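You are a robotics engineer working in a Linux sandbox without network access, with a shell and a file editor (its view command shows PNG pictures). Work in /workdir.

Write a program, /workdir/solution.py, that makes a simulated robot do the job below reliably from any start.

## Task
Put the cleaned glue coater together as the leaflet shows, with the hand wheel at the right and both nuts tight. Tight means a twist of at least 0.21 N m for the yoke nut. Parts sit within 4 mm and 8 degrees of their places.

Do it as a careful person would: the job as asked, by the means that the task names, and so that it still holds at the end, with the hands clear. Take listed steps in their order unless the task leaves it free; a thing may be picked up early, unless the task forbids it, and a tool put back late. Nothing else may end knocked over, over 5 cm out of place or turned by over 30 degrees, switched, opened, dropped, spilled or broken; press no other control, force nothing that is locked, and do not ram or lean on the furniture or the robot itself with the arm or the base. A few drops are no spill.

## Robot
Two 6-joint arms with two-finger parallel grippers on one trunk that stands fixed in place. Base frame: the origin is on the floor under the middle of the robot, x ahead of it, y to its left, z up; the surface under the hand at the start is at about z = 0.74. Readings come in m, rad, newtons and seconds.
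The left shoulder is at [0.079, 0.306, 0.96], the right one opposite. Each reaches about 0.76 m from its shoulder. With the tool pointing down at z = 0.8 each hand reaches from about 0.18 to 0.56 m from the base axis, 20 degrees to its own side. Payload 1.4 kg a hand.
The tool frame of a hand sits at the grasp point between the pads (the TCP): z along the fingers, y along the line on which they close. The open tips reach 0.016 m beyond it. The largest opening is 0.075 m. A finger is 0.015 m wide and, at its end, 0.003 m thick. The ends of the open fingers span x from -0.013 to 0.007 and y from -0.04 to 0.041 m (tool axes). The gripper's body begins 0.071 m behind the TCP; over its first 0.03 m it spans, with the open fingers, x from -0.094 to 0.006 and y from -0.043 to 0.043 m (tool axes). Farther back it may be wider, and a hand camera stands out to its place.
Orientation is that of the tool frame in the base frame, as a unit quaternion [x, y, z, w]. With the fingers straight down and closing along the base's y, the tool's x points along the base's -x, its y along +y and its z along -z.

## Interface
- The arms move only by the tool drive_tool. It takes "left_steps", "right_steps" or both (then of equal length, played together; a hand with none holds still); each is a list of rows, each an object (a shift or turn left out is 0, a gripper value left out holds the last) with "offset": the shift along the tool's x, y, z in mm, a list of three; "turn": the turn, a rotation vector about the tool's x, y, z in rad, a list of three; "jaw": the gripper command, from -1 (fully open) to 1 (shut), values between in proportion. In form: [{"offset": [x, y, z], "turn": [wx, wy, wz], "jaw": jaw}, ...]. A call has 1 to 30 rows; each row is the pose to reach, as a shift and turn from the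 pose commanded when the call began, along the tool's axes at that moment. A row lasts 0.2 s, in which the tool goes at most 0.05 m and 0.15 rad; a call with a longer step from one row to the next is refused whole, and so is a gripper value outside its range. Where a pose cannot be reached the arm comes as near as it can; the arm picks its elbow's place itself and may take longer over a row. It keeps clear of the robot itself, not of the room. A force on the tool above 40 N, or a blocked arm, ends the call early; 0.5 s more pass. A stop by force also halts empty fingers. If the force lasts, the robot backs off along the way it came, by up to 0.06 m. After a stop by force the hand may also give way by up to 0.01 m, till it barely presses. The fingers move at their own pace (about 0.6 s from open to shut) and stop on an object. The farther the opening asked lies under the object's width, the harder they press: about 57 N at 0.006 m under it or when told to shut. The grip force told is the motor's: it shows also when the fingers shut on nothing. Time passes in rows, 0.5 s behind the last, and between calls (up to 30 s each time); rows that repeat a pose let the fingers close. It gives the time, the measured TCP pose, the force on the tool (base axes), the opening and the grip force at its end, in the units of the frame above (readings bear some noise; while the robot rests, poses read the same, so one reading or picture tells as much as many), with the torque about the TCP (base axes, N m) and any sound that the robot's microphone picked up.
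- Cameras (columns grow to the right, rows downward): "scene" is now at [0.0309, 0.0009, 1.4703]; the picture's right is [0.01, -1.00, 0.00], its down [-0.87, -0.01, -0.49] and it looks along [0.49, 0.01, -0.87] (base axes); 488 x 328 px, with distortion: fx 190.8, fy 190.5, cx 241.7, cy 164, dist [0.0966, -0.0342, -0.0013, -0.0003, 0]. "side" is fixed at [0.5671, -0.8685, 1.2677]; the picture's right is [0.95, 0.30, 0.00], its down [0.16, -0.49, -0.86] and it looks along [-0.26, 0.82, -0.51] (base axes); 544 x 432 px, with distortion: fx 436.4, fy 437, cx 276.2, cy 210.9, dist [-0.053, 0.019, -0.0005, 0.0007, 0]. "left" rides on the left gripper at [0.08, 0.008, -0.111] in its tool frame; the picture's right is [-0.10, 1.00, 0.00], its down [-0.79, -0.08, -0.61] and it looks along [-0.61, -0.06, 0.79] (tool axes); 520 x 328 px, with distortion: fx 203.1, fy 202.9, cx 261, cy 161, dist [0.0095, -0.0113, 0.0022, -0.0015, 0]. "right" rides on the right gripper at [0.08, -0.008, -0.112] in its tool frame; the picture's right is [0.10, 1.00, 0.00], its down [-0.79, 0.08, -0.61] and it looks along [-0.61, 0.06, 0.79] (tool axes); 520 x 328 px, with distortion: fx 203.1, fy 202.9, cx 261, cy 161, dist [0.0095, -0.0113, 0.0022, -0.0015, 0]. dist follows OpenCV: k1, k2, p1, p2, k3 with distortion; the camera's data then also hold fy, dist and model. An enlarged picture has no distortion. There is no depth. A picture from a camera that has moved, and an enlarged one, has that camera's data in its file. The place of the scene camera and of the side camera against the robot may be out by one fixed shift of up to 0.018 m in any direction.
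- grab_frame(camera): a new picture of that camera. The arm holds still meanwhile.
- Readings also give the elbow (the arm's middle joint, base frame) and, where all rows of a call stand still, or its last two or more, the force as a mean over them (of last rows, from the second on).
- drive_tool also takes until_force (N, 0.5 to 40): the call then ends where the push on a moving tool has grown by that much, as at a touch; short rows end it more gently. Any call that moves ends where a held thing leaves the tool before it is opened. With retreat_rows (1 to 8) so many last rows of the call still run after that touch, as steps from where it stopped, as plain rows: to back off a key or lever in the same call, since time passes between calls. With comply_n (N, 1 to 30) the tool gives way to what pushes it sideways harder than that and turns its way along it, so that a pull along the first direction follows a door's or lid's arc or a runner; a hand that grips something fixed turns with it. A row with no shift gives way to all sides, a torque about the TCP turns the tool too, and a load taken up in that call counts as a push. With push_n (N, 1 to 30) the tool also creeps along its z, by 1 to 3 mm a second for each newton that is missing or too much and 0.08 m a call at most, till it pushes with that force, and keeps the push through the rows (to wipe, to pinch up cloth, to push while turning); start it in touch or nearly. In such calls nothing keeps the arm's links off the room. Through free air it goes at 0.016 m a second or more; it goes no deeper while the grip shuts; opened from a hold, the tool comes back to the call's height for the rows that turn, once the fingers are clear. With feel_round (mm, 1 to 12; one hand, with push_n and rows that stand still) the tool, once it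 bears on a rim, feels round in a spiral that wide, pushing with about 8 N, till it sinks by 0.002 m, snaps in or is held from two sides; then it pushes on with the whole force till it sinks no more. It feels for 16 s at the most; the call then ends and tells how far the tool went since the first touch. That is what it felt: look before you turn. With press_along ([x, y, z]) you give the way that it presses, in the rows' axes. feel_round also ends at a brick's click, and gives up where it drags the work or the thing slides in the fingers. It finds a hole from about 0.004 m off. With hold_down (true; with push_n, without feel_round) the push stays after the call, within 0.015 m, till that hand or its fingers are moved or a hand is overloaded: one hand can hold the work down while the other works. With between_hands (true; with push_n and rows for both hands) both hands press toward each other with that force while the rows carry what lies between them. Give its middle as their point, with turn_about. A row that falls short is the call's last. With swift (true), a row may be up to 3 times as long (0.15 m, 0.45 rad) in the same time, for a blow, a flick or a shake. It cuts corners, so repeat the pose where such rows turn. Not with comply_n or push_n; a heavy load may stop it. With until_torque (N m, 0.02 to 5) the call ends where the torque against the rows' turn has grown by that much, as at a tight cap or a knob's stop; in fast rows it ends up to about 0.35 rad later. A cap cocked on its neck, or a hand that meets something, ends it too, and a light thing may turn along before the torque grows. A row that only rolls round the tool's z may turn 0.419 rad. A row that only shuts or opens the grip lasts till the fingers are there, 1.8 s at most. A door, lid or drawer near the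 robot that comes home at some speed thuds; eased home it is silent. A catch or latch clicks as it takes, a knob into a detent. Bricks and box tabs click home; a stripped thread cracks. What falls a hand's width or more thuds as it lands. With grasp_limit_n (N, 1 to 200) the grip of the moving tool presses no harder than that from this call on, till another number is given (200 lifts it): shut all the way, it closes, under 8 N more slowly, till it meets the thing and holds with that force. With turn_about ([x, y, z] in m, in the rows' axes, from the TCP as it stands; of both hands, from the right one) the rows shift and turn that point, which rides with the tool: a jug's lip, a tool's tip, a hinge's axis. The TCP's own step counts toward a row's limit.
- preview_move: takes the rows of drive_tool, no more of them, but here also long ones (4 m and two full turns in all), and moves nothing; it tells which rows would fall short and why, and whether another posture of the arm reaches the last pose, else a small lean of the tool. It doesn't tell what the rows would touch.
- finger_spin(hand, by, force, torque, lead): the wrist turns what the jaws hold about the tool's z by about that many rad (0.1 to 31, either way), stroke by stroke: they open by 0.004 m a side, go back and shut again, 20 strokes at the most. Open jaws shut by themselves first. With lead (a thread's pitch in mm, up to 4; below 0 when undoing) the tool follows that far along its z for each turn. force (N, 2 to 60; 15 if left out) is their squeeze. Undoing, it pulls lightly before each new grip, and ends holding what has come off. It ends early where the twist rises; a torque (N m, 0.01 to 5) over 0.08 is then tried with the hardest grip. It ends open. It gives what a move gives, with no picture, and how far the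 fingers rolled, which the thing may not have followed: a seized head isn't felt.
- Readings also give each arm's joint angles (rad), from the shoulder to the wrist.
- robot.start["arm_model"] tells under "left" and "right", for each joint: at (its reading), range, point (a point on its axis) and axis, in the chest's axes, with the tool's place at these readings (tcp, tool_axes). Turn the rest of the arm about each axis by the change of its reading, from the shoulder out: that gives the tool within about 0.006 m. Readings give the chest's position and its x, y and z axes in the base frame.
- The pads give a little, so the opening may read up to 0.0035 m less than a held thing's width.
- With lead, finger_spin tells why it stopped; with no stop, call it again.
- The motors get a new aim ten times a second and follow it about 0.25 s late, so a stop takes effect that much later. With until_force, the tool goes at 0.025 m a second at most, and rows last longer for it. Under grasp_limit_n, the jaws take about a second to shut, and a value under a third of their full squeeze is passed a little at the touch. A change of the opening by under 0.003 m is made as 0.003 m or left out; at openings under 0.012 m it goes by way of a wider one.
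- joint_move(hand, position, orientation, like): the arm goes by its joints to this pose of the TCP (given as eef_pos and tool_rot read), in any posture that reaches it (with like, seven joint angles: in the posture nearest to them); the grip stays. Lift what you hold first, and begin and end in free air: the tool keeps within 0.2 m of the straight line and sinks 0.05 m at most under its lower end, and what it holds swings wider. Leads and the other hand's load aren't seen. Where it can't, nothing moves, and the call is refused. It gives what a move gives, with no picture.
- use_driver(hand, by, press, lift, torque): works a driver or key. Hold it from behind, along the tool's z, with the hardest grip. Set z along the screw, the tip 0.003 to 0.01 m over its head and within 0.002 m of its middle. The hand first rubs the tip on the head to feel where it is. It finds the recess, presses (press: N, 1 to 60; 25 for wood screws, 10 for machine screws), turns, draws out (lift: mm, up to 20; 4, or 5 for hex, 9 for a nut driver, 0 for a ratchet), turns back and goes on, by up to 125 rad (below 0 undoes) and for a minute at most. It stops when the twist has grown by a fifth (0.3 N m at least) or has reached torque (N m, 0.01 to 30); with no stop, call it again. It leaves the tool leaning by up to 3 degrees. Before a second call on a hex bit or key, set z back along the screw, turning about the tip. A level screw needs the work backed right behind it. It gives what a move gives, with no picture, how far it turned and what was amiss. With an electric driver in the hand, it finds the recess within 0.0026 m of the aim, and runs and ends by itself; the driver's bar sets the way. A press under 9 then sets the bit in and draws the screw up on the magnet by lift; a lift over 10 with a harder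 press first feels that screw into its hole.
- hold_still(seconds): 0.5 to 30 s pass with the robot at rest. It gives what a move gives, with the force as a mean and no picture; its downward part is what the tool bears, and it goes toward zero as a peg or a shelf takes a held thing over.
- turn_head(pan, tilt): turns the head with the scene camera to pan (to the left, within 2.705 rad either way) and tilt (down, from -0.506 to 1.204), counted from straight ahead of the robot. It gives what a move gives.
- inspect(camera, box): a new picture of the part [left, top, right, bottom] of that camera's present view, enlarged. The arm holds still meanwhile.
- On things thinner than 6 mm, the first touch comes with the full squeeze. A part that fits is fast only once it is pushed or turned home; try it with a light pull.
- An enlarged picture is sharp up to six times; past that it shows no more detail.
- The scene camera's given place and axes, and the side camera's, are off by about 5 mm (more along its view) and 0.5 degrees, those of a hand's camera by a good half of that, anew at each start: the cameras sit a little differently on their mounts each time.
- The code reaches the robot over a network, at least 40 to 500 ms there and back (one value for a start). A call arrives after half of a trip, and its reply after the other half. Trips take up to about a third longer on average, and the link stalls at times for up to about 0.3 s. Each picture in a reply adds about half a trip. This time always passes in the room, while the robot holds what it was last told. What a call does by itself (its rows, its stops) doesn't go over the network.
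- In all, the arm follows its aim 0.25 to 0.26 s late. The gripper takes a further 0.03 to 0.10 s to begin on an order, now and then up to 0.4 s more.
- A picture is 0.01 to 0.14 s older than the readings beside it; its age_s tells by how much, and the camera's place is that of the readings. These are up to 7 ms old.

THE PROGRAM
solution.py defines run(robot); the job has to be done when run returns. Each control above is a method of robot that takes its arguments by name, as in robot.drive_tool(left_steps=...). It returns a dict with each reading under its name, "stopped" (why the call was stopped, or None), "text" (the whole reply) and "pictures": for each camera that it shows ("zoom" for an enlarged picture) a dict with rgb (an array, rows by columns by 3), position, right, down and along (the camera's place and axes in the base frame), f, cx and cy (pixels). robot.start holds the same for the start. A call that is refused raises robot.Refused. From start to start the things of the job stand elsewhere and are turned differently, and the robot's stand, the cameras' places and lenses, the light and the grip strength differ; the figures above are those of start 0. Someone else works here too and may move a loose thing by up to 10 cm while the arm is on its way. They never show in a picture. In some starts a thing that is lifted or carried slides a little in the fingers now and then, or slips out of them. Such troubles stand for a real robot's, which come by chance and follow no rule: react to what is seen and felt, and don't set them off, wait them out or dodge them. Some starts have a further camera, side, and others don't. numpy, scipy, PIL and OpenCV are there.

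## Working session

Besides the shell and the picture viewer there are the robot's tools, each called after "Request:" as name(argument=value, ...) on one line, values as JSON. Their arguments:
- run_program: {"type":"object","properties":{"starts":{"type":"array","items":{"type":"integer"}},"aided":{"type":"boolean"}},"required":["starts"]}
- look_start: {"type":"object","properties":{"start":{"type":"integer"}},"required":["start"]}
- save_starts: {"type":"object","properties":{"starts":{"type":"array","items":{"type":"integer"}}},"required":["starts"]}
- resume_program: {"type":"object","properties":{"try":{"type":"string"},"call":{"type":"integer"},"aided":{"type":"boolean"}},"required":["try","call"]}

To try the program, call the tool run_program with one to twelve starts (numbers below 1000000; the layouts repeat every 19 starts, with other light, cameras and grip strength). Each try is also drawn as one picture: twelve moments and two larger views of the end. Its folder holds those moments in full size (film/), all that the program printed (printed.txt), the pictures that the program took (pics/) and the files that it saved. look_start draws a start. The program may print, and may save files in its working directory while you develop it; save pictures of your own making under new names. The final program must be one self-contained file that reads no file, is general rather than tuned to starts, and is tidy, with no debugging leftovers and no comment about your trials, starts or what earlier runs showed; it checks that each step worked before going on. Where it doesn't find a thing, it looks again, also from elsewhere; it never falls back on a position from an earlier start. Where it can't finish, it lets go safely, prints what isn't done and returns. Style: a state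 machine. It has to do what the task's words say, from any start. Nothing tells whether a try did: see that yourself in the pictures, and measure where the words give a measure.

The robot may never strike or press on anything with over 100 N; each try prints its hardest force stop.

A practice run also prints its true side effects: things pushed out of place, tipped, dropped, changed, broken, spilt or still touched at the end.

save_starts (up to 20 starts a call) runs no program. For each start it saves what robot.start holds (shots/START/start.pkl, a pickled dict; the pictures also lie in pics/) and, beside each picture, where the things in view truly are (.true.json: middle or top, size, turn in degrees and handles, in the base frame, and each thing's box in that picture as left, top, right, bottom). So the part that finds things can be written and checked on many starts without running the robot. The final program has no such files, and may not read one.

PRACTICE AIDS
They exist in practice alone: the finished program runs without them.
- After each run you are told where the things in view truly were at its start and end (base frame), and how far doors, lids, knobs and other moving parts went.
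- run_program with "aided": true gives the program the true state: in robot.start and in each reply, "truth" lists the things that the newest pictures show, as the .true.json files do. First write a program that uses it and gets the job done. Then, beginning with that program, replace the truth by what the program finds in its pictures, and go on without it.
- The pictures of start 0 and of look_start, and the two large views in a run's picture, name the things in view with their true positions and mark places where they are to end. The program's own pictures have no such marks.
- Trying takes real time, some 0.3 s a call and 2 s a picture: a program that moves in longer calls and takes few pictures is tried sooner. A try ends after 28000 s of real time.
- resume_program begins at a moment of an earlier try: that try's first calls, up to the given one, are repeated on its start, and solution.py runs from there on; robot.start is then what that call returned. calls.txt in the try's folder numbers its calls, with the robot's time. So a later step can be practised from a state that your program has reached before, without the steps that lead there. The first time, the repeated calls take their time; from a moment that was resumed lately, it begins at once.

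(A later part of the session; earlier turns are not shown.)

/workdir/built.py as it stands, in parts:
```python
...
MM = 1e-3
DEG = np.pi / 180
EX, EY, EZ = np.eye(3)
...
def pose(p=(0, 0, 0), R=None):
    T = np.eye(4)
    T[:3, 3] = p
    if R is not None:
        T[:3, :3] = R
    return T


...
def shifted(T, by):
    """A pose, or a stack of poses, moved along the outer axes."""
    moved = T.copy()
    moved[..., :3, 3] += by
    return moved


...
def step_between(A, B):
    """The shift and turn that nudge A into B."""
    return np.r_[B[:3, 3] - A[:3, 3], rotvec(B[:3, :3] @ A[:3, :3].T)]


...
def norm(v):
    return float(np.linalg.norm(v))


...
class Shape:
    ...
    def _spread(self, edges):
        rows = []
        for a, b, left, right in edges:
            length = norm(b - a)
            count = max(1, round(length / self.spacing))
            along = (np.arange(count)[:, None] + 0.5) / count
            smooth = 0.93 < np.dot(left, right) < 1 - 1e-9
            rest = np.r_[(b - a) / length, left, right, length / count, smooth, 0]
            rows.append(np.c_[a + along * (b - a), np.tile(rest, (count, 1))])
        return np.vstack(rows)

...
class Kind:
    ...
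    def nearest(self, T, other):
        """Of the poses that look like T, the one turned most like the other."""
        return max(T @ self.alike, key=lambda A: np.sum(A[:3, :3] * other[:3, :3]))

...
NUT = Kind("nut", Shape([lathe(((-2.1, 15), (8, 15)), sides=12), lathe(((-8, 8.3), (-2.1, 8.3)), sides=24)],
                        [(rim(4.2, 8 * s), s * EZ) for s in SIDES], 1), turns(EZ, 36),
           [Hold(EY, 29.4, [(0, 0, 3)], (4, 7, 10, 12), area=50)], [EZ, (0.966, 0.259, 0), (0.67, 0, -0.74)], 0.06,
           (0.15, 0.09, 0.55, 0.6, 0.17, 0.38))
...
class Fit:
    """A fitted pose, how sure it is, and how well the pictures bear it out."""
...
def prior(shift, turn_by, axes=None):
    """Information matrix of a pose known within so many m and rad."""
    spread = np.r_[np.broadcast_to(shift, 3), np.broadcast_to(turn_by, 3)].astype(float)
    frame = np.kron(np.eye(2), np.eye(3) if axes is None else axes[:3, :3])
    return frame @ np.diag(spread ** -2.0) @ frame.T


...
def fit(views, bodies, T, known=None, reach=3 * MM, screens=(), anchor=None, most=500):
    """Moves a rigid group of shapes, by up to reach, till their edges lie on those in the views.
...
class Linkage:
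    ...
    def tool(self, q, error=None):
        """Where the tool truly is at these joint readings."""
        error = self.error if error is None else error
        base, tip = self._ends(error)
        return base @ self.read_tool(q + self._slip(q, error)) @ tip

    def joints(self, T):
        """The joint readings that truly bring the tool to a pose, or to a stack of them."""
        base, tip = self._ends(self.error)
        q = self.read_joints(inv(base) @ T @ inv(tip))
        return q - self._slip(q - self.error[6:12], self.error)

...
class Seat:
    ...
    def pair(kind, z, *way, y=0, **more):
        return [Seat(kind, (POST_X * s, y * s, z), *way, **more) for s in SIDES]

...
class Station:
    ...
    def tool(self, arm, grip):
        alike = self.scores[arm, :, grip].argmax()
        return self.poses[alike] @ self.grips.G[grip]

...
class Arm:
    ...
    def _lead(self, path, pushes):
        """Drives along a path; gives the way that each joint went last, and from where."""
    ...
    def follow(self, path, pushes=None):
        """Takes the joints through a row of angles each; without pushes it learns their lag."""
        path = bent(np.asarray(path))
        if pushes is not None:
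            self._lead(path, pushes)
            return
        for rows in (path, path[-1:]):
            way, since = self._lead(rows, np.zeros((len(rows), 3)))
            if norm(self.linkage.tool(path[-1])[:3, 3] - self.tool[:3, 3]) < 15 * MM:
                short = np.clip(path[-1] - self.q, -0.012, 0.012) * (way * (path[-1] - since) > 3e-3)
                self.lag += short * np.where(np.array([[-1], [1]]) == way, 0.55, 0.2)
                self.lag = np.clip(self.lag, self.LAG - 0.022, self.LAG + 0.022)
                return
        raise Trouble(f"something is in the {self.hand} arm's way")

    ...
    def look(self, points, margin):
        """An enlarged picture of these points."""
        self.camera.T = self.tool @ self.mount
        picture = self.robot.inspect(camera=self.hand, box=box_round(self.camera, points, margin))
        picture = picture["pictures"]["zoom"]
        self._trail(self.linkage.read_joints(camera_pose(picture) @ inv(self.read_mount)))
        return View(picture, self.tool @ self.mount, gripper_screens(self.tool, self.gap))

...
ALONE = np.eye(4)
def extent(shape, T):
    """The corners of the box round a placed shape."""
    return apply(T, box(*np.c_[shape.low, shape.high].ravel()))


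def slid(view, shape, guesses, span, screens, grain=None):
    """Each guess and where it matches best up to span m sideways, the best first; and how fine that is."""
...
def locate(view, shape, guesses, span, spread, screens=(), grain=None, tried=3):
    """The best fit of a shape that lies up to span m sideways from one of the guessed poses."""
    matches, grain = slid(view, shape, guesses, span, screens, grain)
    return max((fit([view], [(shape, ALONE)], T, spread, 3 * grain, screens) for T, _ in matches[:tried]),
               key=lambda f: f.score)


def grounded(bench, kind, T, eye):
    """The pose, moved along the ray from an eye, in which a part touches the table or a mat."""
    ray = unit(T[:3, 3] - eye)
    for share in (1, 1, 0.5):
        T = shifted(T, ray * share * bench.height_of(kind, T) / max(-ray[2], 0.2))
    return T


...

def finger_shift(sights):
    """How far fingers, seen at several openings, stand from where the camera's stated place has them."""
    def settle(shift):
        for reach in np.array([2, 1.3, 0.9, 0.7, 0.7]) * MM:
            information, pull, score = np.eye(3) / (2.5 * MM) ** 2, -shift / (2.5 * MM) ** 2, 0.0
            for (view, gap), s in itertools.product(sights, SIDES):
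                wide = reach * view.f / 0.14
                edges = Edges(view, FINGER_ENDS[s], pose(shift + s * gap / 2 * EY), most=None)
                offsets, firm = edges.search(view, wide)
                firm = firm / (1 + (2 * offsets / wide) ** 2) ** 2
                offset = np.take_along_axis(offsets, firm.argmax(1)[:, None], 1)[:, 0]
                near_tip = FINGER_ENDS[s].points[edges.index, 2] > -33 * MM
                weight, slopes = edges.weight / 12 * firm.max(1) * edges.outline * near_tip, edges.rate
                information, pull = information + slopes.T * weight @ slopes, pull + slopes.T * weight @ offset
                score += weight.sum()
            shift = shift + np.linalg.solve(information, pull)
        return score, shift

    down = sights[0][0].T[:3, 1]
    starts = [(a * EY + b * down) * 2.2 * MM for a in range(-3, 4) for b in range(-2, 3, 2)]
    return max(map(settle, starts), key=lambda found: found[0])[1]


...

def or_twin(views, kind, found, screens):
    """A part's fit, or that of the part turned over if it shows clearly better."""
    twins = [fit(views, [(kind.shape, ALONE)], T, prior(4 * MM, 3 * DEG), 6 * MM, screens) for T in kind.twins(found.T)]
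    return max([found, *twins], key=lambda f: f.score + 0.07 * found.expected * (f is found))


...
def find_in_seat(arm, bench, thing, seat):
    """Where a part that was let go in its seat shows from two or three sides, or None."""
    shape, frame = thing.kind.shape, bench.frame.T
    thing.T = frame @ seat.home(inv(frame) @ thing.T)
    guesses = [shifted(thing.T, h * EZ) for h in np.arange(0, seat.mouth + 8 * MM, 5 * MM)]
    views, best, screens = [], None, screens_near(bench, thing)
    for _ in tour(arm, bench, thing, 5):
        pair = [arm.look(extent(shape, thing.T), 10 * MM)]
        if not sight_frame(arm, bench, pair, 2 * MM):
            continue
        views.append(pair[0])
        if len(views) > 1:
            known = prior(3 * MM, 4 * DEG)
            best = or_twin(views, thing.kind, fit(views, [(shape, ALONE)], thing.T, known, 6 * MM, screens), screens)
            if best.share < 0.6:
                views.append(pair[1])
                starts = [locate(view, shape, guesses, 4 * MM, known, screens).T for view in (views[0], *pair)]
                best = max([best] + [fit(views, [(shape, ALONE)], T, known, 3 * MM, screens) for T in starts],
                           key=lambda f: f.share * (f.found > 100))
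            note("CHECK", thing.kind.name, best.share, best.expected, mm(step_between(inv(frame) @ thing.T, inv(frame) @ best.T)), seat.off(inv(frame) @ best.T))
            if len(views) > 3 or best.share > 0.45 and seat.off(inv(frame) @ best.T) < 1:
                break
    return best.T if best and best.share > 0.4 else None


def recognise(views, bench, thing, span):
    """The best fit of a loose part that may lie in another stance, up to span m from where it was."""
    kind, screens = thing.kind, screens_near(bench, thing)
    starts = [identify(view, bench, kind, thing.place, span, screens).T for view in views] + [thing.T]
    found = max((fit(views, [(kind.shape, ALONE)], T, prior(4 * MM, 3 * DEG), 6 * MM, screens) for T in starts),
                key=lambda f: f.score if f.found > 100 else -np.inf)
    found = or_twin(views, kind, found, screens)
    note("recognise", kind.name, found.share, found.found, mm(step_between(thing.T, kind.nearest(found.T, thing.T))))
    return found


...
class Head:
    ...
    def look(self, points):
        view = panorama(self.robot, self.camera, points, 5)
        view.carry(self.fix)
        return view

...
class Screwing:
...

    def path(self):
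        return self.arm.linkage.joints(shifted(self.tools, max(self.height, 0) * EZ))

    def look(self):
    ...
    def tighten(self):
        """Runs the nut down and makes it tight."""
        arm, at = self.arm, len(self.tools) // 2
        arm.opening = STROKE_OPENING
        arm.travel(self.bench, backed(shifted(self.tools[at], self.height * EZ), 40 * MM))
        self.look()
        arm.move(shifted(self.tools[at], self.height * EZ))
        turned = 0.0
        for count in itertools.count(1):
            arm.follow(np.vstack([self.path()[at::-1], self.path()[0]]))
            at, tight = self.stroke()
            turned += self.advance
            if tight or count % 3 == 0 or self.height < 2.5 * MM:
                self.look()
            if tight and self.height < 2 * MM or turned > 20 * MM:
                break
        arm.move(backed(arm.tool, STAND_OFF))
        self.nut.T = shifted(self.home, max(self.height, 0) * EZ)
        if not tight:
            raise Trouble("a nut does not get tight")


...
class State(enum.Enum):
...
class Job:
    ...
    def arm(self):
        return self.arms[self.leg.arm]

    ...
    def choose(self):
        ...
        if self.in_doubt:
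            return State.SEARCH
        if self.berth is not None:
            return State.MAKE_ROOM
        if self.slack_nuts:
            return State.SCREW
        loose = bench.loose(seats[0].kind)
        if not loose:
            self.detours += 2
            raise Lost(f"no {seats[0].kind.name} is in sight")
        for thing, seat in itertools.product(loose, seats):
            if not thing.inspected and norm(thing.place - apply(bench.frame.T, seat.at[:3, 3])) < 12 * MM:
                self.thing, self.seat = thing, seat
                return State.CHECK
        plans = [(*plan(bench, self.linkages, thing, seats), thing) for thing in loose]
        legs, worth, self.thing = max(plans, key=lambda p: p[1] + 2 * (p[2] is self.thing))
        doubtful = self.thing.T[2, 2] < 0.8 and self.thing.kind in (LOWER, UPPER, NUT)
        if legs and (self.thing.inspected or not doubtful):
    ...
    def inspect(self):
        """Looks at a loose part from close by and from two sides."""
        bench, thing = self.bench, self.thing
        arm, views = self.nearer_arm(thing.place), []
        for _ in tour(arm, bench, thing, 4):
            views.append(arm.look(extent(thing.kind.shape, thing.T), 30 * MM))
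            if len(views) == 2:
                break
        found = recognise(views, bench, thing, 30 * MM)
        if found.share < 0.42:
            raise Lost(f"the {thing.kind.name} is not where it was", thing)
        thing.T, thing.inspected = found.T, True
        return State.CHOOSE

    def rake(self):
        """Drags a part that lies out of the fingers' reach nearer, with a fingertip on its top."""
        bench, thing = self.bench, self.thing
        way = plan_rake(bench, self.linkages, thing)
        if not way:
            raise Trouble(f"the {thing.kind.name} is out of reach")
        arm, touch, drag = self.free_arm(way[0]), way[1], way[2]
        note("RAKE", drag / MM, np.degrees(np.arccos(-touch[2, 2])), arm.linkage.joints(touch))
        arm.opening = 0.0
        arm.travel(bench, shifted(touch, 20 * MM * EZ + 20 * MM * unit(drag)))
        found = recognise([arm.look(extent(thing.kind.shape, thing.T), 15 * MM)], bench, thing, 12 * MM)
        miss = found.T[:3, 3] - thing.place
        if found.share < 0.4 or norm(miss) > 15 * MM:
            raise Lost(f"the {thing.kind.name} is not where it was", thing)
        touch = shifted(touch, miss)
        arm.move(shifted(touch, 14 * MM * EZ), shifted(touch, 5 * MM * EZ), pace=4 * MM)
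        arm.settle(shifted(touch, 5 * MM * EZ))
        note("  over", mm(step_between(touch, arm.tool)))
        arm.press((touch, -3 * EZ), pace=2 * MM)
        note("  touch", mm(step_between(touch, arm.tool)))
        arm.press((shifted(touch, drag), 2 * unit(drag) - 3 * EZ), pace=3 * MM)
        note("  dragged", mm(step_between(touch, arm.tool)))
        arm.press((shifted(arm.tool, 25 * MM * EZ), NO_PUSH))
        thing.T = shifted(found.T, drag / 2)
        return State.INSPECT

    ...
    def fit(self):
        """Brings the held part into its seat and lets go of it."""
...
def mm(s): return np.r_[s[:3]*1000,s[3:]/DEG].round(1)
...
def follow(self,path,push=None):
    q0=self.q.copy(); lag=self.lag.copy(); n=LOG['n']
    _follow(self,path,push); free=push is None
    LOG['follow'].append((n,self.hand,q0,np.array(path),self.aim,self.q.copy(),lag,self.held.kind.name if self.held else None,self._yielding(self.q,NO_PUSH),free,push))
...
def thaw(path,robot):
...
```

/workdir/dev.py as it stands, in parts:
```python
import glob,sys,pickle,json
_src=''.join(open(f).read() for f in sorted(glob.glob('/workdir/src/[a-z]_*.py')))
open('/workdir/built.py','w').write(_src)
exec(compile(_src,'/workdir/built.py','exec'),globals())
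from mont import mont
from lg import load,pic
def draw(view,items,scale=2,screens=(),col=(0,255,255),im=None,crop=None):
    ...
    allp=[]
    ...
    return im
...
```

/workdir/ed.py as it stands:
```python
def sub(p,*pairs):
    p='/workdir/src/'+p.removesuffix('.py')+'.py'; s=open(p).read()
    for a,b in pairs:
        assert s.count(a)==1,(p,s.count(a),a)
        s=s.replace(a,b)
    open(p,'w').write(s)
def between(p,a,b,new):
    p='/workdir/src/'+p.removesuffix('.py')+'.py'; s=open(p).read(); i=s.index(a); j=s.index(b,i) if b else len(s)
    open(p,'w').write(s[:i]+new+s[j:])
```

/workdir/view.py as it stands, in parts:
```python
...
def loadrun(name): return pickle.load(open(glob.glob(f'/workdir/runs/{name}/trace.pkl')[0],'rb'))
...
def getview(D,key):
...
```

```bash
cd /workdir && cat > /tmp/e4.py <<'E'
import sys; sys.path.insert(0,'/workdir')
from ed import *
sub('a_geom',("smooth = 0.93 < np.dot","smooth = 0.86 < np.dot"))
sub('f_arm',('''        for rows in (path, path[-1:]):
            way, since = self._lead(rows, np.zeros((len(rows), 3)))
            if norm(self.linkage.tool(path[-1])[:3, 3] - self.tool[:3, 3]) < 15 * MM:
                short = np.clip(path[-1] - self.q, -0.012, 0.012) * (way * (path[-1] - since) > 3e-3)
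                self.lag += short * np.where(np.array([[-1], [1]]) == way, 0.55, 0.2)
                self.lag = np.clip(self.lag, self.LAG - 0.022, self.LAG + 0.022)
                return
        raise Trouble''','''        known = self.lag
        for rows in (path, path[-1:], path[-1:]):
            way, since = self._lead(rows, np.zeros((len(rows), 3)))
            short = np.clip(path[-1] - self.q, -0.012, 0.012) * (way * (path[-1] - since) > 3e-3)
            self.lag = np.clip(self.lag + short * np.where(np.array([[-1], [1]]) == way, 0.55, 0.2),
                               self.LAG - 0.022, self.LAG + 0.022)
            if norm(self.linkage.tool(path[-1])[:3, 3] - self.tool[:3, 3]) < 15 * MM:
                return
        self.lag = known
        raise Trouble'''))
sub('g_measure',('''    found = max((fit(views, [(kind.shape, ALONE)], T, prior(4 * MM, 3 * DEG), 6 * MM, screens) for T in starts),
                key=lambda f: f.score if f.found > 100 else -np.inf)
    found = or_twin(views, kind, found, screens)
''','''    found = max((fit_part(views, kind, T, screens) for T in starts), key=lambda f: f.score if f.found > 100 else -np.inf)
    found = or_twin(views, kind, found, screens)
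'''),
('''def or_twin(views, kind, found, screens):
    """A part's fit, or that of the part turned over if it shows clearly better."""
    twins = [fit(views, [(kind.shape, ALONE)], T, prior(4 * MM, 3 * DEG), 6 * MM, screens) for T in kind.twins(found.T)]
''','''def fit_part(views, kind, T, screens):
    """The fit of a part near a pose; several views judge it each alone, as they agree only within a mm or two."""
    bodies = [(kind.shape, ALONE)]
    found = fit(views, bodies, T, prior(4 * MM, 3 * DEG), 6 * MM, screens)
    if len(views) == 1:
        return found
    each = [fit([view], bodies, found.T, prior(1 * MM, 0.5 * DEG), 2 * MM, screens) for view in views]
    return Fit(found.T, found.information, sum(f.found for f in each), sum(f.expected for f in each))


def or_twin(views, kind, found, screens):
    """A part's fit, or that of the part turned over if it shows clearly better."""
    twins = [fit_part(views, kind, T, screens) for T in kind.twins(found.T)]
'''),
('''            best = or_twin(views, thing.kind, fit(views, [(shape, ALONE)], thing.T, known, 6 * MM, screens), screens)
            if best.share < 0.6:
                views.append(pair[1])
                starts = [locate(view, shape, guesses, 4 * MM, known, screens).T for view in (views[0], *pair)]
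                best = max([best] + [fit(views, [(shape, ALONE)], T, known, 3 * MM, screens) for T in starts],
                           key=lambda f: f.share * (f.found > 100))
''','''            best = or_twin(views, thing.kind, fit_part(views, thing.kind, thing.T, screens), screens)
            if best.share < 0.6:
                views.append(pair[1])
                starts = [locate(view, shape, guesses, 4 * MM, known, screens).T for view in (views[0], *pair)]
                best = max([best] + [fit_part(views, thing.kind, T, screens) for T in starts],
                           key=lambda f: f.share * (f.found > 100))
'''))
sub('i_fit',('''    def path(self):
        return self.arm.linkage.joints(shifted(self.tools, max(self.height, 0) * EZ))
''','''    def path(self, above=0.0):
        return self.arm.linkage.joints(shifted(self.tools, (max(self.height, 0) + above) * EZ))
'''),
("arm.follow(np.vstack([self.path()[at::-1], self.path()[0]]))","arm.follow(np.vstack([self.path(3 * MM)[at::-1], self.path()[[0, 0]]]))"),
('''            if tight and self.height < 2 * MM or turned > 20 * MM:
''','''            tight &= at <= 4 and self.height < 1.7 * MM
            if tight or turned > 20 * MM:
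'''),
('"""Runs the nut down and makes it tight."""','"""Runs the nut down till it holds against a fresh stroke from the start."""'))
sub('j_job',("thing.T = shifted(found.T, drag / 2)","thing.T = shifted(found.T, 0.7 * drag)"),
("views.append(arm.look(extent(thing.kind.shape, thing.T), 30 * MM))","views.append(arm.look(extent(thing.kind.shape, thing.T), 40 * MM))"),
("found = recognise(views, bench, thing, 30 * MM)","found = recognise(views, bench, thing, 42 * MM)"),
("""            self.detours += 2
""","""            self.detours, bench.misses = self.detours + 2, []
"""))
E
python3 /tmp/e4.py; cat > /tmp/t6.py <<'E'
import sys; sys.path.insert(0,'/workdir')
from view import *
import re
for d in sorted(glob.glob('runs/03[01]_*')):
    run=d.split('/')[1]
    if not glob.glob(d+'/trace.pkl'): continue
    lines=open(d+'/notes.txt').read().split('\n'); D=None; ck=None
    for l in lines:
        if 'STATE' in l: ck=(int(l.split()[0]),l.split()[2])
        if ' recognise ' in l and ck[1]=='INSPECT':
            n=int(l.split()[0]); D=D or loadrun(run)
            job,st,_=thaw(f'{d}/ck_{ck[0]}.pkl',None)
            ks=[F[1] for F in D['fits'] if F[0]==n and len(F[1])==2]
            if not ks or st is not State.INSPECT: continue
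            f=recognise([getview(D,k) for k in ks[0]],job.bench,job.thing,42*MM)
            print(run,l[:100],'-> %.2f'%f.share,mm(step_between(job.thing.T,job.thing.kind.nearest(f.T,job.thing.T))),flush=True)
E
OMP_NUM_THREADS=1 python3 /tmp/t6.py
```

```text
030_start0 227 recognise lower bearing 0.33 363.95 [-15.1  -0.6   2.9   2.4 -12.4  29.2] -> 0.76 [ 38.3 -16.6 -11.6 -10.4  97.8 -23.9]
030_start0 251 recognise lower bearing 0.74 1234.71 [   2.9    0.7   -2.6 -144.9   90.5    8.8] -> 0.78 [   2.8    0.8   -2.6 -145.    90.2    8.8]
030_start1 856 recognise nut 0.43 456.34 [ 2.  -2.1  4.4 -0.7 -1.   1. ] -> 0.53 [ 2.3 -2.2  4.1 -0.6 -1.   0.5]
030_start1 871 recognise nut 0.33 323.88 [ 18.   -9.    1.2 -38.6  -8.8   2.4] -> 0.69 [ 10.5  -2.5  10.1  11.2 -90.7  -2.6]
030_start1 892 recognise nut 0.28 128.66 [-12.9  92.5  -3.1  12.2  40.3   1.5] -> 0.49 [  2.   -1.6   5.3   3.9 -49.4  16.8]
030_start1 913 recognise nut 0.27 330.98 [ 3.8 35.8 -2.8 -6.8 -4.4  1.9] -> 0.34 [ 4.1 33.3 -3.1 -6.8 -4.4  2. ]
030_start1 933 recognise nut 0.31 355.29 [  1.  -42.   -1.6  -4.2  -3.4   6.8] -> 0.33 [ -3.  -32.5   1.5  -7.   -3.5   3.4]
030_start18 206 recognise lower bearing 0.59 1026.56 [   1.2    0.1   -0.    21.9 -177.2    4.3] -> 0.75 [   1.2    0.2   -0.  -177.2  -21.9   -2.3]
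030_start21 208 recognise lower bearing 0.55 743.71 [-0.5  1.7 -2.2 -0.7 -0.1 -0.2] -> 0.76 [-0.5  1.7 -2.2 -0.8 -0.2 -0.2]
030_start21 225 recognise lower bearing 0.77 1186.42 [ 2.1  0.1 -0.1  0.1 -0.2  0.8] -> 0.80 [ 2.1  0.1 -0.1  0.1 -0.2  0.7]
030_start3 177 recognise lower bearing 0.57 876.38 [ -1.4   2.5   2.3 168.5 -59.8   1. ] -> 0.76 [ -0.8   1.7   0.6  59.5 169.   -0.4]
030_start3 938 recognise nut 0.53 575.97 [ 0.8  1.8  1.4 -0.8 -1.5  3.7] -> 0.77 [ 1.   1.7  1.3 -0.8 -1.7  3.2]
030_start3 952 recognise nut 0.3 277.22 [  7.6   6.9  -2.2  34.7 -22.1   2.9] -> 0.74 [  9.7   4.6   2.3   4.7 -89.7  -1.8]
030_start3 974 recognise nut 0.27 257.44 [ 8.5 -1.  -1.1 13.8  0.5 12.1] -> 0.71 [  1.3  -1.3   4.6   4.  -49.2  12. ]
030_start3 997 recognise nut 0.31 320.35 [ 8.1  1.4 -6.4 -4.6  0.5  4.1] -> 0.38 [ 8.2  1.4 -6.4 -4.6  0.5  4.1]
030_start3 1019 recognise nut 0.62 687.41 [-2.  -0.7  2.6  0.2  0.4  1.9] -> 0.74 [-2.1 -0.6  2.7  0.3  0.5  2.3]
030_start3 1034 recognise nut 0.27 305.27 [-11.   -5.3  -0.4 -22.1 -37.9  -2.5] -> 0.77 [-14.7  -3.5   4.5  16.9 -88.5  -0.8]
030_start3 1056 recognise nut 0.32 303.04 [ -1.5   2.9   2.3  73.  -39.1  17.7] -> 0.75 [  1.7   2.9   3.7  11.8 -80.9  70.1]
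030_start31 842 recognise nut 0.25 260.61 [ 5.4  2.4 -3.7 -7.  -1.5  4.2] -> 0.30 [ 5.1  2.5 -3.5 -6.4 -1.6  4.9]
030_start31 864 recognise nut 0.32 342.83 [  4.  -27.7  -2.4  -6.5  -5.3  -0.9] -> 0.38 [  3.9 -27.7  -2.3  -6.3  -5.3  -0.7]
030_start32 194 recognise lower bearing 0.63 956.9 [ 0.6  1.8 -0.4 -0.5 -0.7 -0.9] -> 0.82 [ 0.6  1.7 -0.4 -0.2 -0.8 -0.6]
030_start6 1754 recognise nut 0.3 285.41 [-3.   4.8 -0.3 56.  10.  33.4] -> 0.64 [ -6.5  -1.5   3.4 -53.7  38.  -60.5]
030_start6 1773 recognise nut 0.34 346.21 [ 2.3 30.5 -3.7 -6.3 -4.8  0.9] -> 0.41 [-3.1 35.7 -0.  -6.3 -4.8  0.8]
030_start9 787 recognise nut 0.66 737.67 [-0.4  0.7  1.4 -0.1 -0.2  3.8] -> 0.82 [-0.4  0.7  1.5 -0.1 -0.5  4.1]
030_start9 799 recognise nut 0.32 318.09 [ 15.   -9.5   2.3 -39.6  -7.2  -2.9] -> 0.49 [ 16.1  -5.5   8.2  16.6 -88.7   0.3]
030_start9 818 recognise nut 0.29 295.21 [  2.7  -2.    2.1  30.6 -45.4  35.5] -> 0.77 [  1.   -0.8   4.9  10.2 -82.6  69.8]
030_start9 838 recognise nut 0.21 183.64 [ 38.5 -29.9   0.5  -7.5  -3.2   1.7] -> 0.28 [-14.3   1.3  -3.6  -6.6   6.7   3.5]
030_start9 858 recognise nut 0.29 290.97 [  0.7   2.2   1.3  48.9 -47.6  31.8] -> 0.77 [  2.6   2.6   3.   12.  -81.2  69.9]
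030_start9 893 recognise nut 0.1 88.85 [-19.7  -5.3   1.6 -65.8 -45.8 -16.8] -> 0.32 [ 16.   63.2  -5.7 -28.6 -14.5  -1.4]
030_start9 928 recognise nut 0.0 0.45 [  26.6 -139.7   -0.1  -21.3   25.4   21.2] -> 0.29 [-78.5  -4.7   2.5  48.9   0.2  -5.9]
030_start9 963 recognise nut 0.1 93.41 [-23.9  -5.4   1.5 -65.8 -45.7 -16.9] -> 0.26 [ -9.4  65.3  -5.6 -28.8 -14.5  -1.6]
030_start9 1145 recognise nut 0.1 86.29 [-27.   -4.7   1.1 -64.8 -46.  -16.8] -> 0.22 [ 21.4  -5.2   3.3 -19.7  62.2  60.8]
030_start9 1180 recognise nut 0.09 80.67 [-33.7  -4.3   1.9 -71.2 -34.9 -18. ] -> 0.21 [ 20.8 -10.5   2.4 -23.2  67.6  63.4]
031_start1 1012 recognise nut 0.52 574.27 [ 0.5 -1.4  4.2 -0.9 -1.3 -1.4] -> 0.71 [ 0.6 -1.4  4.2 -0.4 -0.9  0.4]
031_start1 1025 recognise nut 0.64 745.29 [-33.   -9.3   0.5  -0.2   0.4  -3.2] -> 0.81 [-33.   -5.1  -0.6   0.3   0.3   0.3]
031_start24 693 recognise nut 0.46 505.66 [ 2.4  1.2 -0.  -1.5  4.4 -2.9] -> 0.57 [2.4 1.3 0.3 4.  3.5 2.5]
031_start24 713 recognise nut 0.53 601.61 [-0.9 -1.   0.1 -0.9 -1.9 -0.8] -> 0.66 [-0.9 -1.   0.1 -1.9  2.1 -1.2]
031_start24 864 recognise nut 0.58 672.78 [-2.4 -0.4  2.5 -0.3  0.5  3.9] -> 0.68 [-2.4 -0.2  2.5 -0.3  0.5  3. ]
031_start24 876 recognise nut 0.55 560.0 [-10.6  -1.1   7.5  26.6 -86.9   0.6] -> 0.71 [-10.6  -1.1   7.5  27.3 -86.7  -0.3]
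031_start3 179 recognise lower bearing 0.64 1047.52 [  -1.     1.3    0.8 -169.6   59.3   -0.9] -> 0.78 [  -0.9    1.4    0.8 -169.6   59.2   -1.1]
031_start3 707 recognise nut 0.63 690.4 [-0.3 -0.7  4.2 -0.1 -0.3  1.6] -> 0.76 [-0.4 -0.7  4.3 -0.3 -0.4  1.5]
031_start3 721 recognise nut 0.23 226.68 [-33.9  -8.1   2.   41.7   2.5  -2.3] -> 0.25 [-33.9  -8.6   3.2  40.4  12.1   2.1]
031_start3 864 recognise nut 0.47 535.26 [ 1.1  1.   0.8  0.8 -0.3  3.1] -> 0.55 [ 1.3  0.9  0.7  0.6 -0.2  3.4]
031_start3 877 recognise nut 0.59 698.32 [-36.2  -0.4  -2.   -0.4   0.6  -4.5] -> 0.70 [-36.4  -0.6  -2.   -0.2   0.7  -3.1]
031_start33 468 recognise upper bearing 0.59 867.65 [-0.5  0.8  1.5 -2.7 -4.1  1.1] -> 0.67 [-0.5  0.9  1.5 -2.5 -4.4  1.1]
031_start35 875 recognise nut 0.68 649.96 [ 0.2  2.6 -0.9  0.6 -0.2  2.2] -> 0.77 [ 0.2  2.6 -0.9  0.5 -0.2  3.3]
031_start35 890 recognise nut 0.52 623.22 [-21.   -0.6   2.3   1.    0.9  -2.8] -> 0.63 [-19.9  -1.8   1.8  -0.6   0.4   4.1]
031_start36 1031 recognise nut 0.4 434.36 [-1.4  4.5 -2.5  0.9  0.7  4.1] -> 0.51 [ 4.   5.  -4.2  0.6  0.2  1.1]
031_start36 1053 recognise nut 0.39 438.86 [-2.3 -1.2 -1.4  1.4  0.5 -2.3] -> 0.49 [-0.2 -1.5 -2.1  0.6  0.9  1.4]
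031_start36 1075 recognise nut 0.4 443.34 [-2.1 -0.3 -1.5  1.6  0.6 -2. ] -> 0.43 [-2.2 -0.4 -1.6  1.4  1.   0. ]
031_start36 1098 recognise nut 0.22 188.86 [10.1 48.1  9.5  0.6  8.7 -0.3] -> 0.32 [ -36.1   39.3   -0.6    4.3 -165.7  -11.3]
031_start36 1122 recognise nut 0.26 282.06 [-26.4  20.8  -3.7   0.2  12.3   1.1] -> 0.32 [ 1.9  0.1 -1.9  0.1  0.4 -0.2]
031_start36 1145 recognise nut 0.22 246.65 [  6.1 -17.8   5.5   4.2  15.2   1.5] -> 0.25 [  2.8 -13.8  -2.8  -0.4 -22.5  -0.2]
031_start36 1167 recognise nut 0.25 299.35 [   6.9  -29.9    1.8   -2.5 -162.9   -2. ] -> 0.32 [   7.   -29.8    1.7   -2.6 -162.9   -1.8]
031_start9 811 recognise nut 0.46 539.19 [ 0.1  0.8  2.9 -0.1 -0.3  3.3] -> 0.76 [ 0.   0.8  2.7 -0.3  0.5  4.5]
031_start9 825 recognise nut 0.47 427.62 [37.9 -1.4 -2.8  0.2 -0.2  0.6] -> 0.79 [37.9 -1.3  0.1  0.3 -0.1 -1.5]
031_start9 840 recognise nut 0.44 469.46 [  4.9  -4.    7.9  22.3 -87.   -2.5] -> 0.51 [  4.5  -4.3   8.1  22.6 -87.5  -2.3]
```

```bash
cd /workdir && cat > /tmp/e5.py <<'E'
import sys; sys.path.insert(0,'/workdir')
from ed import *
sub('g_measure',("found = fit(views, bodies, T, prior(4 * MM, 3 * DEG), 6 * MM, screens)\n    if len(views) == 1:","found = fit(views, bodies, T, prior(4 * MM, np.array([3, 3, 15 if kind is NUT else 3]) * DEG, T), 6 * MM, screens)\n    if len(views) == 1:"))
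E
python3 /tmp/e5.py; sed -i "s#runs/03\[01\]_\*#runs/031_*#" /tmp/t6.py; OMP_NUM_THREADS=1 python3 /tmp/t6.py | cut -c1-48,85-;  python3 view.py 031_start3 2 1.2 721 -721
```

```text
031_start1 1012 recognise nut 0.52 574.27 [ 0.5 0.6 -1.4  4.2 -0.5 -1.   1.8]
031_start1 1025 recognise nut 0.64 745.29 [-33. .78 [-33.   -9.    0.5  -0.3   0.6   2.8]
031_start24 693 recognise nut 0.46 505.66 [ 2.4 2.   0.9  0.5  0.2  3.8 -1.6]
031_start24 713 recognise nut 0.53 601.61 [-0.9 0.8 -1.   0.1 -0.5 -1.  -1. ]
031_start24 864 recognise nut 0.58 672.78 [-2.4 3.2 -0.2  2.7 -0.4  0.5 -2.4]
031_start24 876 recognise nut 0.55 560.0 [-10.6 73 [-10.6  -1.1   7.5  25.6 -87.2   1.3]
031_start3 179 recognise lower bearing 0.64 10479.3   -0.9] -> 0.78 [  -0.9    1.4    0.8 -169.6   59.2   -1.1]
031_start3 707 recognise nut 0.63 690.4 [-0.3 -04 -0.6  4.2 -0.3 -0.4  2.8]
031_start3 721 recognise nut 0.23 226.68 [-33.9 27 [-34.   -7.7   1.8  38.8  10.4  -3.9]
031_start3 864 recognise nut 0.47 535.26 [ 1.1  .3  0.9  0.7  0.6 -0.2  3.6]
031_start3 877 recognise nut 0.59 698.32 [-36.2 77 [-35.6   0.2  -2.1   0.8  -0.1  -4.5]
031_start33 468 recognise upper bearing 0.59 867-> 0.67 [-0.5  0.9  1.5 -2.5 -4.4  1.1]
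031_start35 875 recognise nut 0.68 649.96 [ 0.2 0.2  2.5 -0.9  0.6 -0.1 -2. ]
031_start35 890 recognise nut 0.52 623.22 [-21. .65 [-20.   -1.9   1.8  -0.6   0.4  -0.6]
031_start36 1031 recognise nut 0.4 434.36 [-1.4 4.   5.  -4.2  0.7  0.1  0.4]
031_start36 1053 recognise nut 0.39 438.86 [-2.3 3.7  5.4 -2.4  1.1 -0.3 -0.9]
031_start36 1075 recognise nut 0.4 443.34 [-2.1 0.3 -0.6 -2.1  0.3  0.8  2.3]
031_start36 1098 recognise nut 0.22 188.86 [10.1 -36.1   39.3   -0.6    4.3 -165.7  -11.1]
031_start36 1122 recognise nut 0.26 282.06 [-26.0.28 [10.3 48.3 10.1 -0.6  5.8 -0.5]
031_start36 1145 recognise nut 0.22 246.65 [  6.0.26 [  3.3 -14.5  -3.4  -3.2 -22.4  -2.4]
031_start36 1167 recognise nut 0.25 299.35 [   6 ] -> 0.31 [   7.   -29.8    1.7   -3.1 -162.9   -0.1]
031_start9 811 recognise nut 0.46 539.19 [ 0.1  .   0.8  2.7 -0.3  0.5  2.3]
031_start9 825 recognise nut 0.47 427.62 [37.9 -.9 -1.4  0.1  0.3 -0.2 -2.6]
031_start9 840 recognise nut 0.44 469.46 [  4.9 51 [  4.5  -4.3   8.1  16.5 -89.1   3.8]
```

View /workdir/v/a.png

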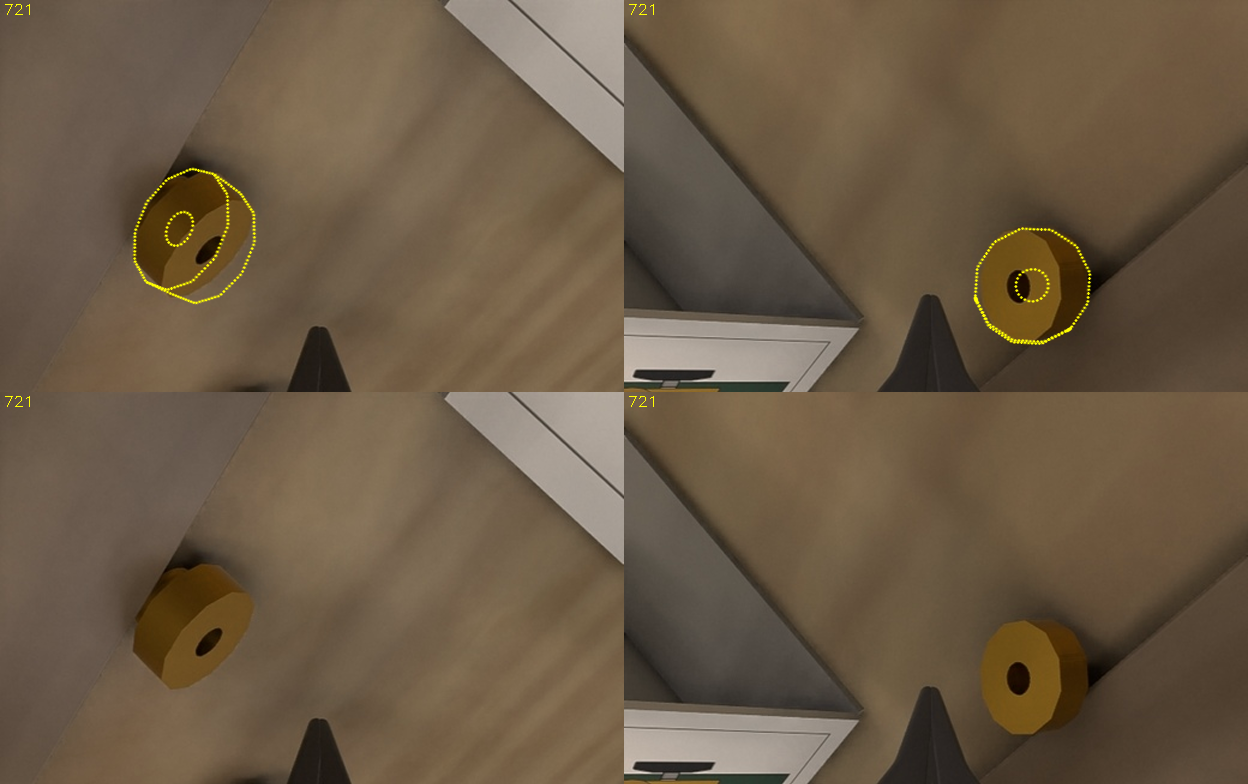

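```bash
cd /workdir && cat > /tmp/e6.py <<'E'
import sys; sys.path.insert(0,'/workdir')
from ed import *
sub('g_measure',('''def finger_shift(sights):''','''def tumbled(view, bench, kind, place, span, screens):
    """The best fits of a part that lies near a place in any way at all, as when it leans on something."""
    spins = Rotation.random(max(3000 // len(kind.alike), 400), 0).as_matrix()
    guesses = [grounded(bench, kind, pose(place, R), view.eye) for R in spins]
    matches, grain = slid(view, kind.shape, guesses, span, screens, kind.shape.radius / 13)
    starts = [grounded(bench, kind, pose(T[:3, 3], guess[:3, :3]), view.eye) for T, guess in matches[:24]]
    fits = [fit([view], [(kind.shape, ALONE)], T, prior(5 * MM, 10 * DEG), 3 * grain, screens) for T in starts]
    return sorted(fits, key=lambda f: -f.score)[:3]


def finger_shift(sights):'''),
('''    found = max((fit_part(views, kind, T, screens) for T in starts), key=lambda f: f.score if f.found > 100 else -np.inf)
    found = or_twin(views, kind, found, screens)
''','''    fits = [fit_part(views, kind, T, screens) for T in starts]
    if not any(f.share > 0.58 and f.found > 100 for f in fits):
        starts = [f.T for view in views for f in tumbled(view, bench, kind, thing.place, span, screens)]
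        fits += [f for f in (fit_part(views, kind, T, screens) for T in starts) if f.share > 0.5]
    found = or_twin(views, kind, max(fits, key=lambda f: f.score if f.found > 100 else -np.inf), screens)
'''))
E
python3 /tmp/e6.py; sed -i "s#runs/031_\*#runs/03[01]_*#; s#print(run,l\[:100\],#print(run,' '.join(l.split()[:5]),'%.0f'%time.process_time(),#" /tmp/t6.py; sed -i "s#^for d in sorted(\(.*\)):#for d in sorted(\1)[int(sys.argv[1])::2]:#" /tmp/t6.py; (OMP_NUM_THREADS=1 python3 /tmp/t6.py 0 > /tmp/o0 & OMP_NUM_THREADS=1 python3 /tmp/t6.py 1 > /tmp/o1; wait); cat /tmp/o0 /tmp/o1 | sed 's/recognise//'
```

```text
030_start0 227  lower bearing 0.33 6 -> 0.76 [ 38.3 -16.6 -11.6 -10.4  97.8 -23.9]
030_start0 251  lower bearing 0.74 8 -> 0.78 [   2.8    0.8   -2.6 -145.    90.2    8.8]
030_start18 206  lower bearing 0.59 10 -> 0.75 [   1.2    0.2   -0.  -177.2  -21.9   -2.3]
030_start3 177  lower bearing 0.57 12 -> 0.76 [ -0.8   1.7   0.6  59.5 169.   -0.4]
030_start3 938  nut 0.53 575.97 12 -> 0.78 [ 1.   1.7  1.3 -0.8 -1.6  2.7]
030_start3 952  nut 0.3 277.22 13 -> 0.75 [  9.7   4.6   2.3  -1.  -90.    4.1]
030_start3 974  nut 0.27 257.44 14 -> 0.74 [  1.3  -1.2   4.6  -1.8 -49.1  14.7]
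030_start3 997  nut 0.31 320.35 16 -> 0.37 [ 8.1 -1.4 -6.4 -5.   0.5  3.6]
030_start3 1019  nut 0.62 687.41 17 -> 0.75 [-2.1 -0.6  2.7  0.2  0.5 -3.8]
030_start3 1034  nut 0.27 305.27 18 -> 0.77 [-14.8  -3.5   4.5  17.7 -88.4  -1.6]
030_start3 1056  nut 0.32 303.04 18 -> 0.77 [  1.7   3.    3.6  13.3 -82.   69.2]
030_start32 194  lower bearing 0.63 19 -> 0.82 [ 0.6  1.7 -0.4 -0.2 -0.8 -0.6]
030_start6 1754  nut 0.3 285.41 21 -> 0.64 [ -6.5  -1.5   3.4 -53.7  38.4 -60.2]
030_start6 1773  nut 0.34 346.21 23 -> 0.54 [-19.9  82.9  -3.8  -3.8  -4.7   4. ]
031_start1 1012  nut 0.52 574.27 24 -> 0.72 [ 0.6 -1.4  4.2 -0.5 -1.   1.8]
031_start1 1025  nut 0.64 745.29 25 -> 0.78 [-33.   -9.    0.5  -0.3   0.6   2.8]
031_start36 1031  nut 0.4 434.36 28 -> 0.73 [ 3.3  4.6 -1.5  0.9 -0.3  2.8]
031_start36 1053  nut 0.39 438.86 31 -> 0.50 [-0.2 -1.6 -2.1  0.4  0.8 -0.1]
031_start36 1075  nut 0.4 443.34 34 -> 0.46 [-0.3 -0.6 -2.1  0.3  0.8  2.3]
031_start36 1098  nut 0.22 188.86 37 -> 0.80 [ -18.2  154.1   -1.9    1.8 -157.1   -4.3]
031_start36 1122  nut 0.26 282.06 41 -> 0.50 [-41.2  40.6  13.   -3.3  12.2  -0.2]
031_start36 1145  nut 0.22 246.65 45 -> 0.26 [  3.3 -14.5  -3.4  -3.2 -22.4  -2.4]
031_start36 1167  nut 0.25 299.35 48 -> 0.31 [   7.   -29.8    1.7   -3.1 -162.9   -0.1]
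031_start9 811  nut 0.46 539.19 49 -> 0.77 [ 0.   0.8  2.7 -0.3  0.5  2.3]
031_start9 825  nut 0.47 427.62 49 -> 0.80 [37.9 -1.4  0.1  0.3 -0.2 -2.6]
031_start9 840  nut 0.44 469.46 52 -> 0.51 [  5.   -4.    7.9  15.6 -88.6   4. ]
030_start1 856  nut 0.43 456.34 6 -> 0.53 [ 1.9 -2.   4.4 -0.6 -1.   1.6]
030_start1 871  nut 0.33 323.88 7 -> 0.73 [ 10.5  -2.6  10.2   8.8 -91.4  -1.1]
030_start1 892  nut 0.28 128.66 10 -> 0.65 [ -2.   -2.    6.6   1.3 -48.8  17.9]
030_start1 913  nut 0.27 330.98 13 -> 0.34 [ 4.2 33.1 -3.1 -7.3 -4.3  1.3]
030_start1 933  nut 0.31 355.29 16 -> 0.33 [ -3.  -32.5   1.5  -8.1  -3.4   2.1]
030_start21 208  lower bearing 0.55 18 -> 0.76 [-0.5  1.7 -2.2 -0.8 -0.2 -0.2]
030_start21 225  lower bearing 0.77 19 -> 0.80 [ 2.1  0.1 -0.1  0.1 -0.2  0.7]
030_start31 842  nut 0.25 260.61 22 -> 0.30 [ 5.   2.5 -3.4 -5.  -1.6  6.5]
030_start31 864  nut 0.32 342.83 25 -> 0.38 [  3.9 -27.7  -2.3  -5.6  -5.3   0.2]
030_start9 787  nut 0.66 737.67 25 -> 0.82 [-0.4  0.7  1.5 -0.2 -0.5  3.2]
030_start9 799  nut 0.32 318.09 26 -> 0.82 [ 14.6  -6.5   5.9  17.4 -88.8  -1.3]
030_start9 818  nut 0.29 295.21 27 -> 0.78 [  1.   -0.7   4.9  12.  -83.7  67.5]
030_start9 838  nut 0.21 183.64 29 -> 0.65 [  89.6 -316.8   -9.3   -1.8  -23.3    2.7]
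030_start9 858  nut 0.29 290.97 30 -> 0.79 [  2.6   2.6   3.   13.4 -82.3  68.6]
030_start9 893  nut 0.1 88.85 32 -> 0.32 [ 16.   63.2  -5.7 -28.6 -14.5  -1.4]
030_start9 928  nut 0.0 0.45 35 -> 0.29 [-78.5  -4.7   2.5  48.9   0.1  -5.8]
030_start9 963  nut 0.1 93.41 37 -> 0.26 [ -9.4  65.3  -5.6 -28.8 -14.4  -1.8]
030_start9 1145  nut 0.1 86.29 40 -> 0.22 [ 21.5  -5.3   3.2 -22.   62.8  59.4]
030_start9 1180  nut 0.09 80.67 43 -> 0.21 [ 20.8 -10.5   2.4 -23.2  67.6  63.4]
031_start24 693  nut 0.46 505.66 46 -> 0.59 [2.1 0.8 0.4 3.4 4.1 1.1]
031_start24 713  nut 0.53 601.61 47 -> 0.69 [-0.8 -1.   0.1 -0.5 -1.  -1. ]
031_start24 864  nut 0.58 672.78 48 -> 0.65 [-3.2 -0.2  2.7 -0.4  0.5 -2.4]
031_start24 876  nut 0.55 560.0 49 -> 0.73 [-10.6  -1.1   7.5  25.6 -87.2   1.3]
031_start3 179  lower bearing 0.64 50 -> 0.78 [  -0.9    1.4    0.8 -169.6   59.2   -1.1]
031_start3 707  nut 0.63 690.4 51 -> 0.77 [-0.4 -0.6  4.2 -0.3 -0.4  2.8]
031_start3 721  nut 0.23 226.68 54 -> 0.65 [-34.2  -9.4   1.   -0.8  20.8   1.6]
031_start3 864  nut 0.47 535.26 57 -> 0.56 [ 1.3  0.9  0.7  0.7 -0.2  3.5]
031_start3 877  nut 0.59 698.32 57 -> 0.77 [-35.6   0.2  -2.1   0.8  -0.1  -4.5]
031_start33 468  upper bearing 0.59 60 -> 0.67 [-0.5  0.9  1.5 -2.5 -4.4  1.1]
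031_start35 875  nut 0.68 649.96 61 -> 0.79 [ 0.2  2.5 -0.9  0.6 -0.1 -2. ]
031_start35 890  nut 0.52 623.22 61 -> 0.65 [-20.   -1.9   1.8  -0.6   0.4  -0.6]
```

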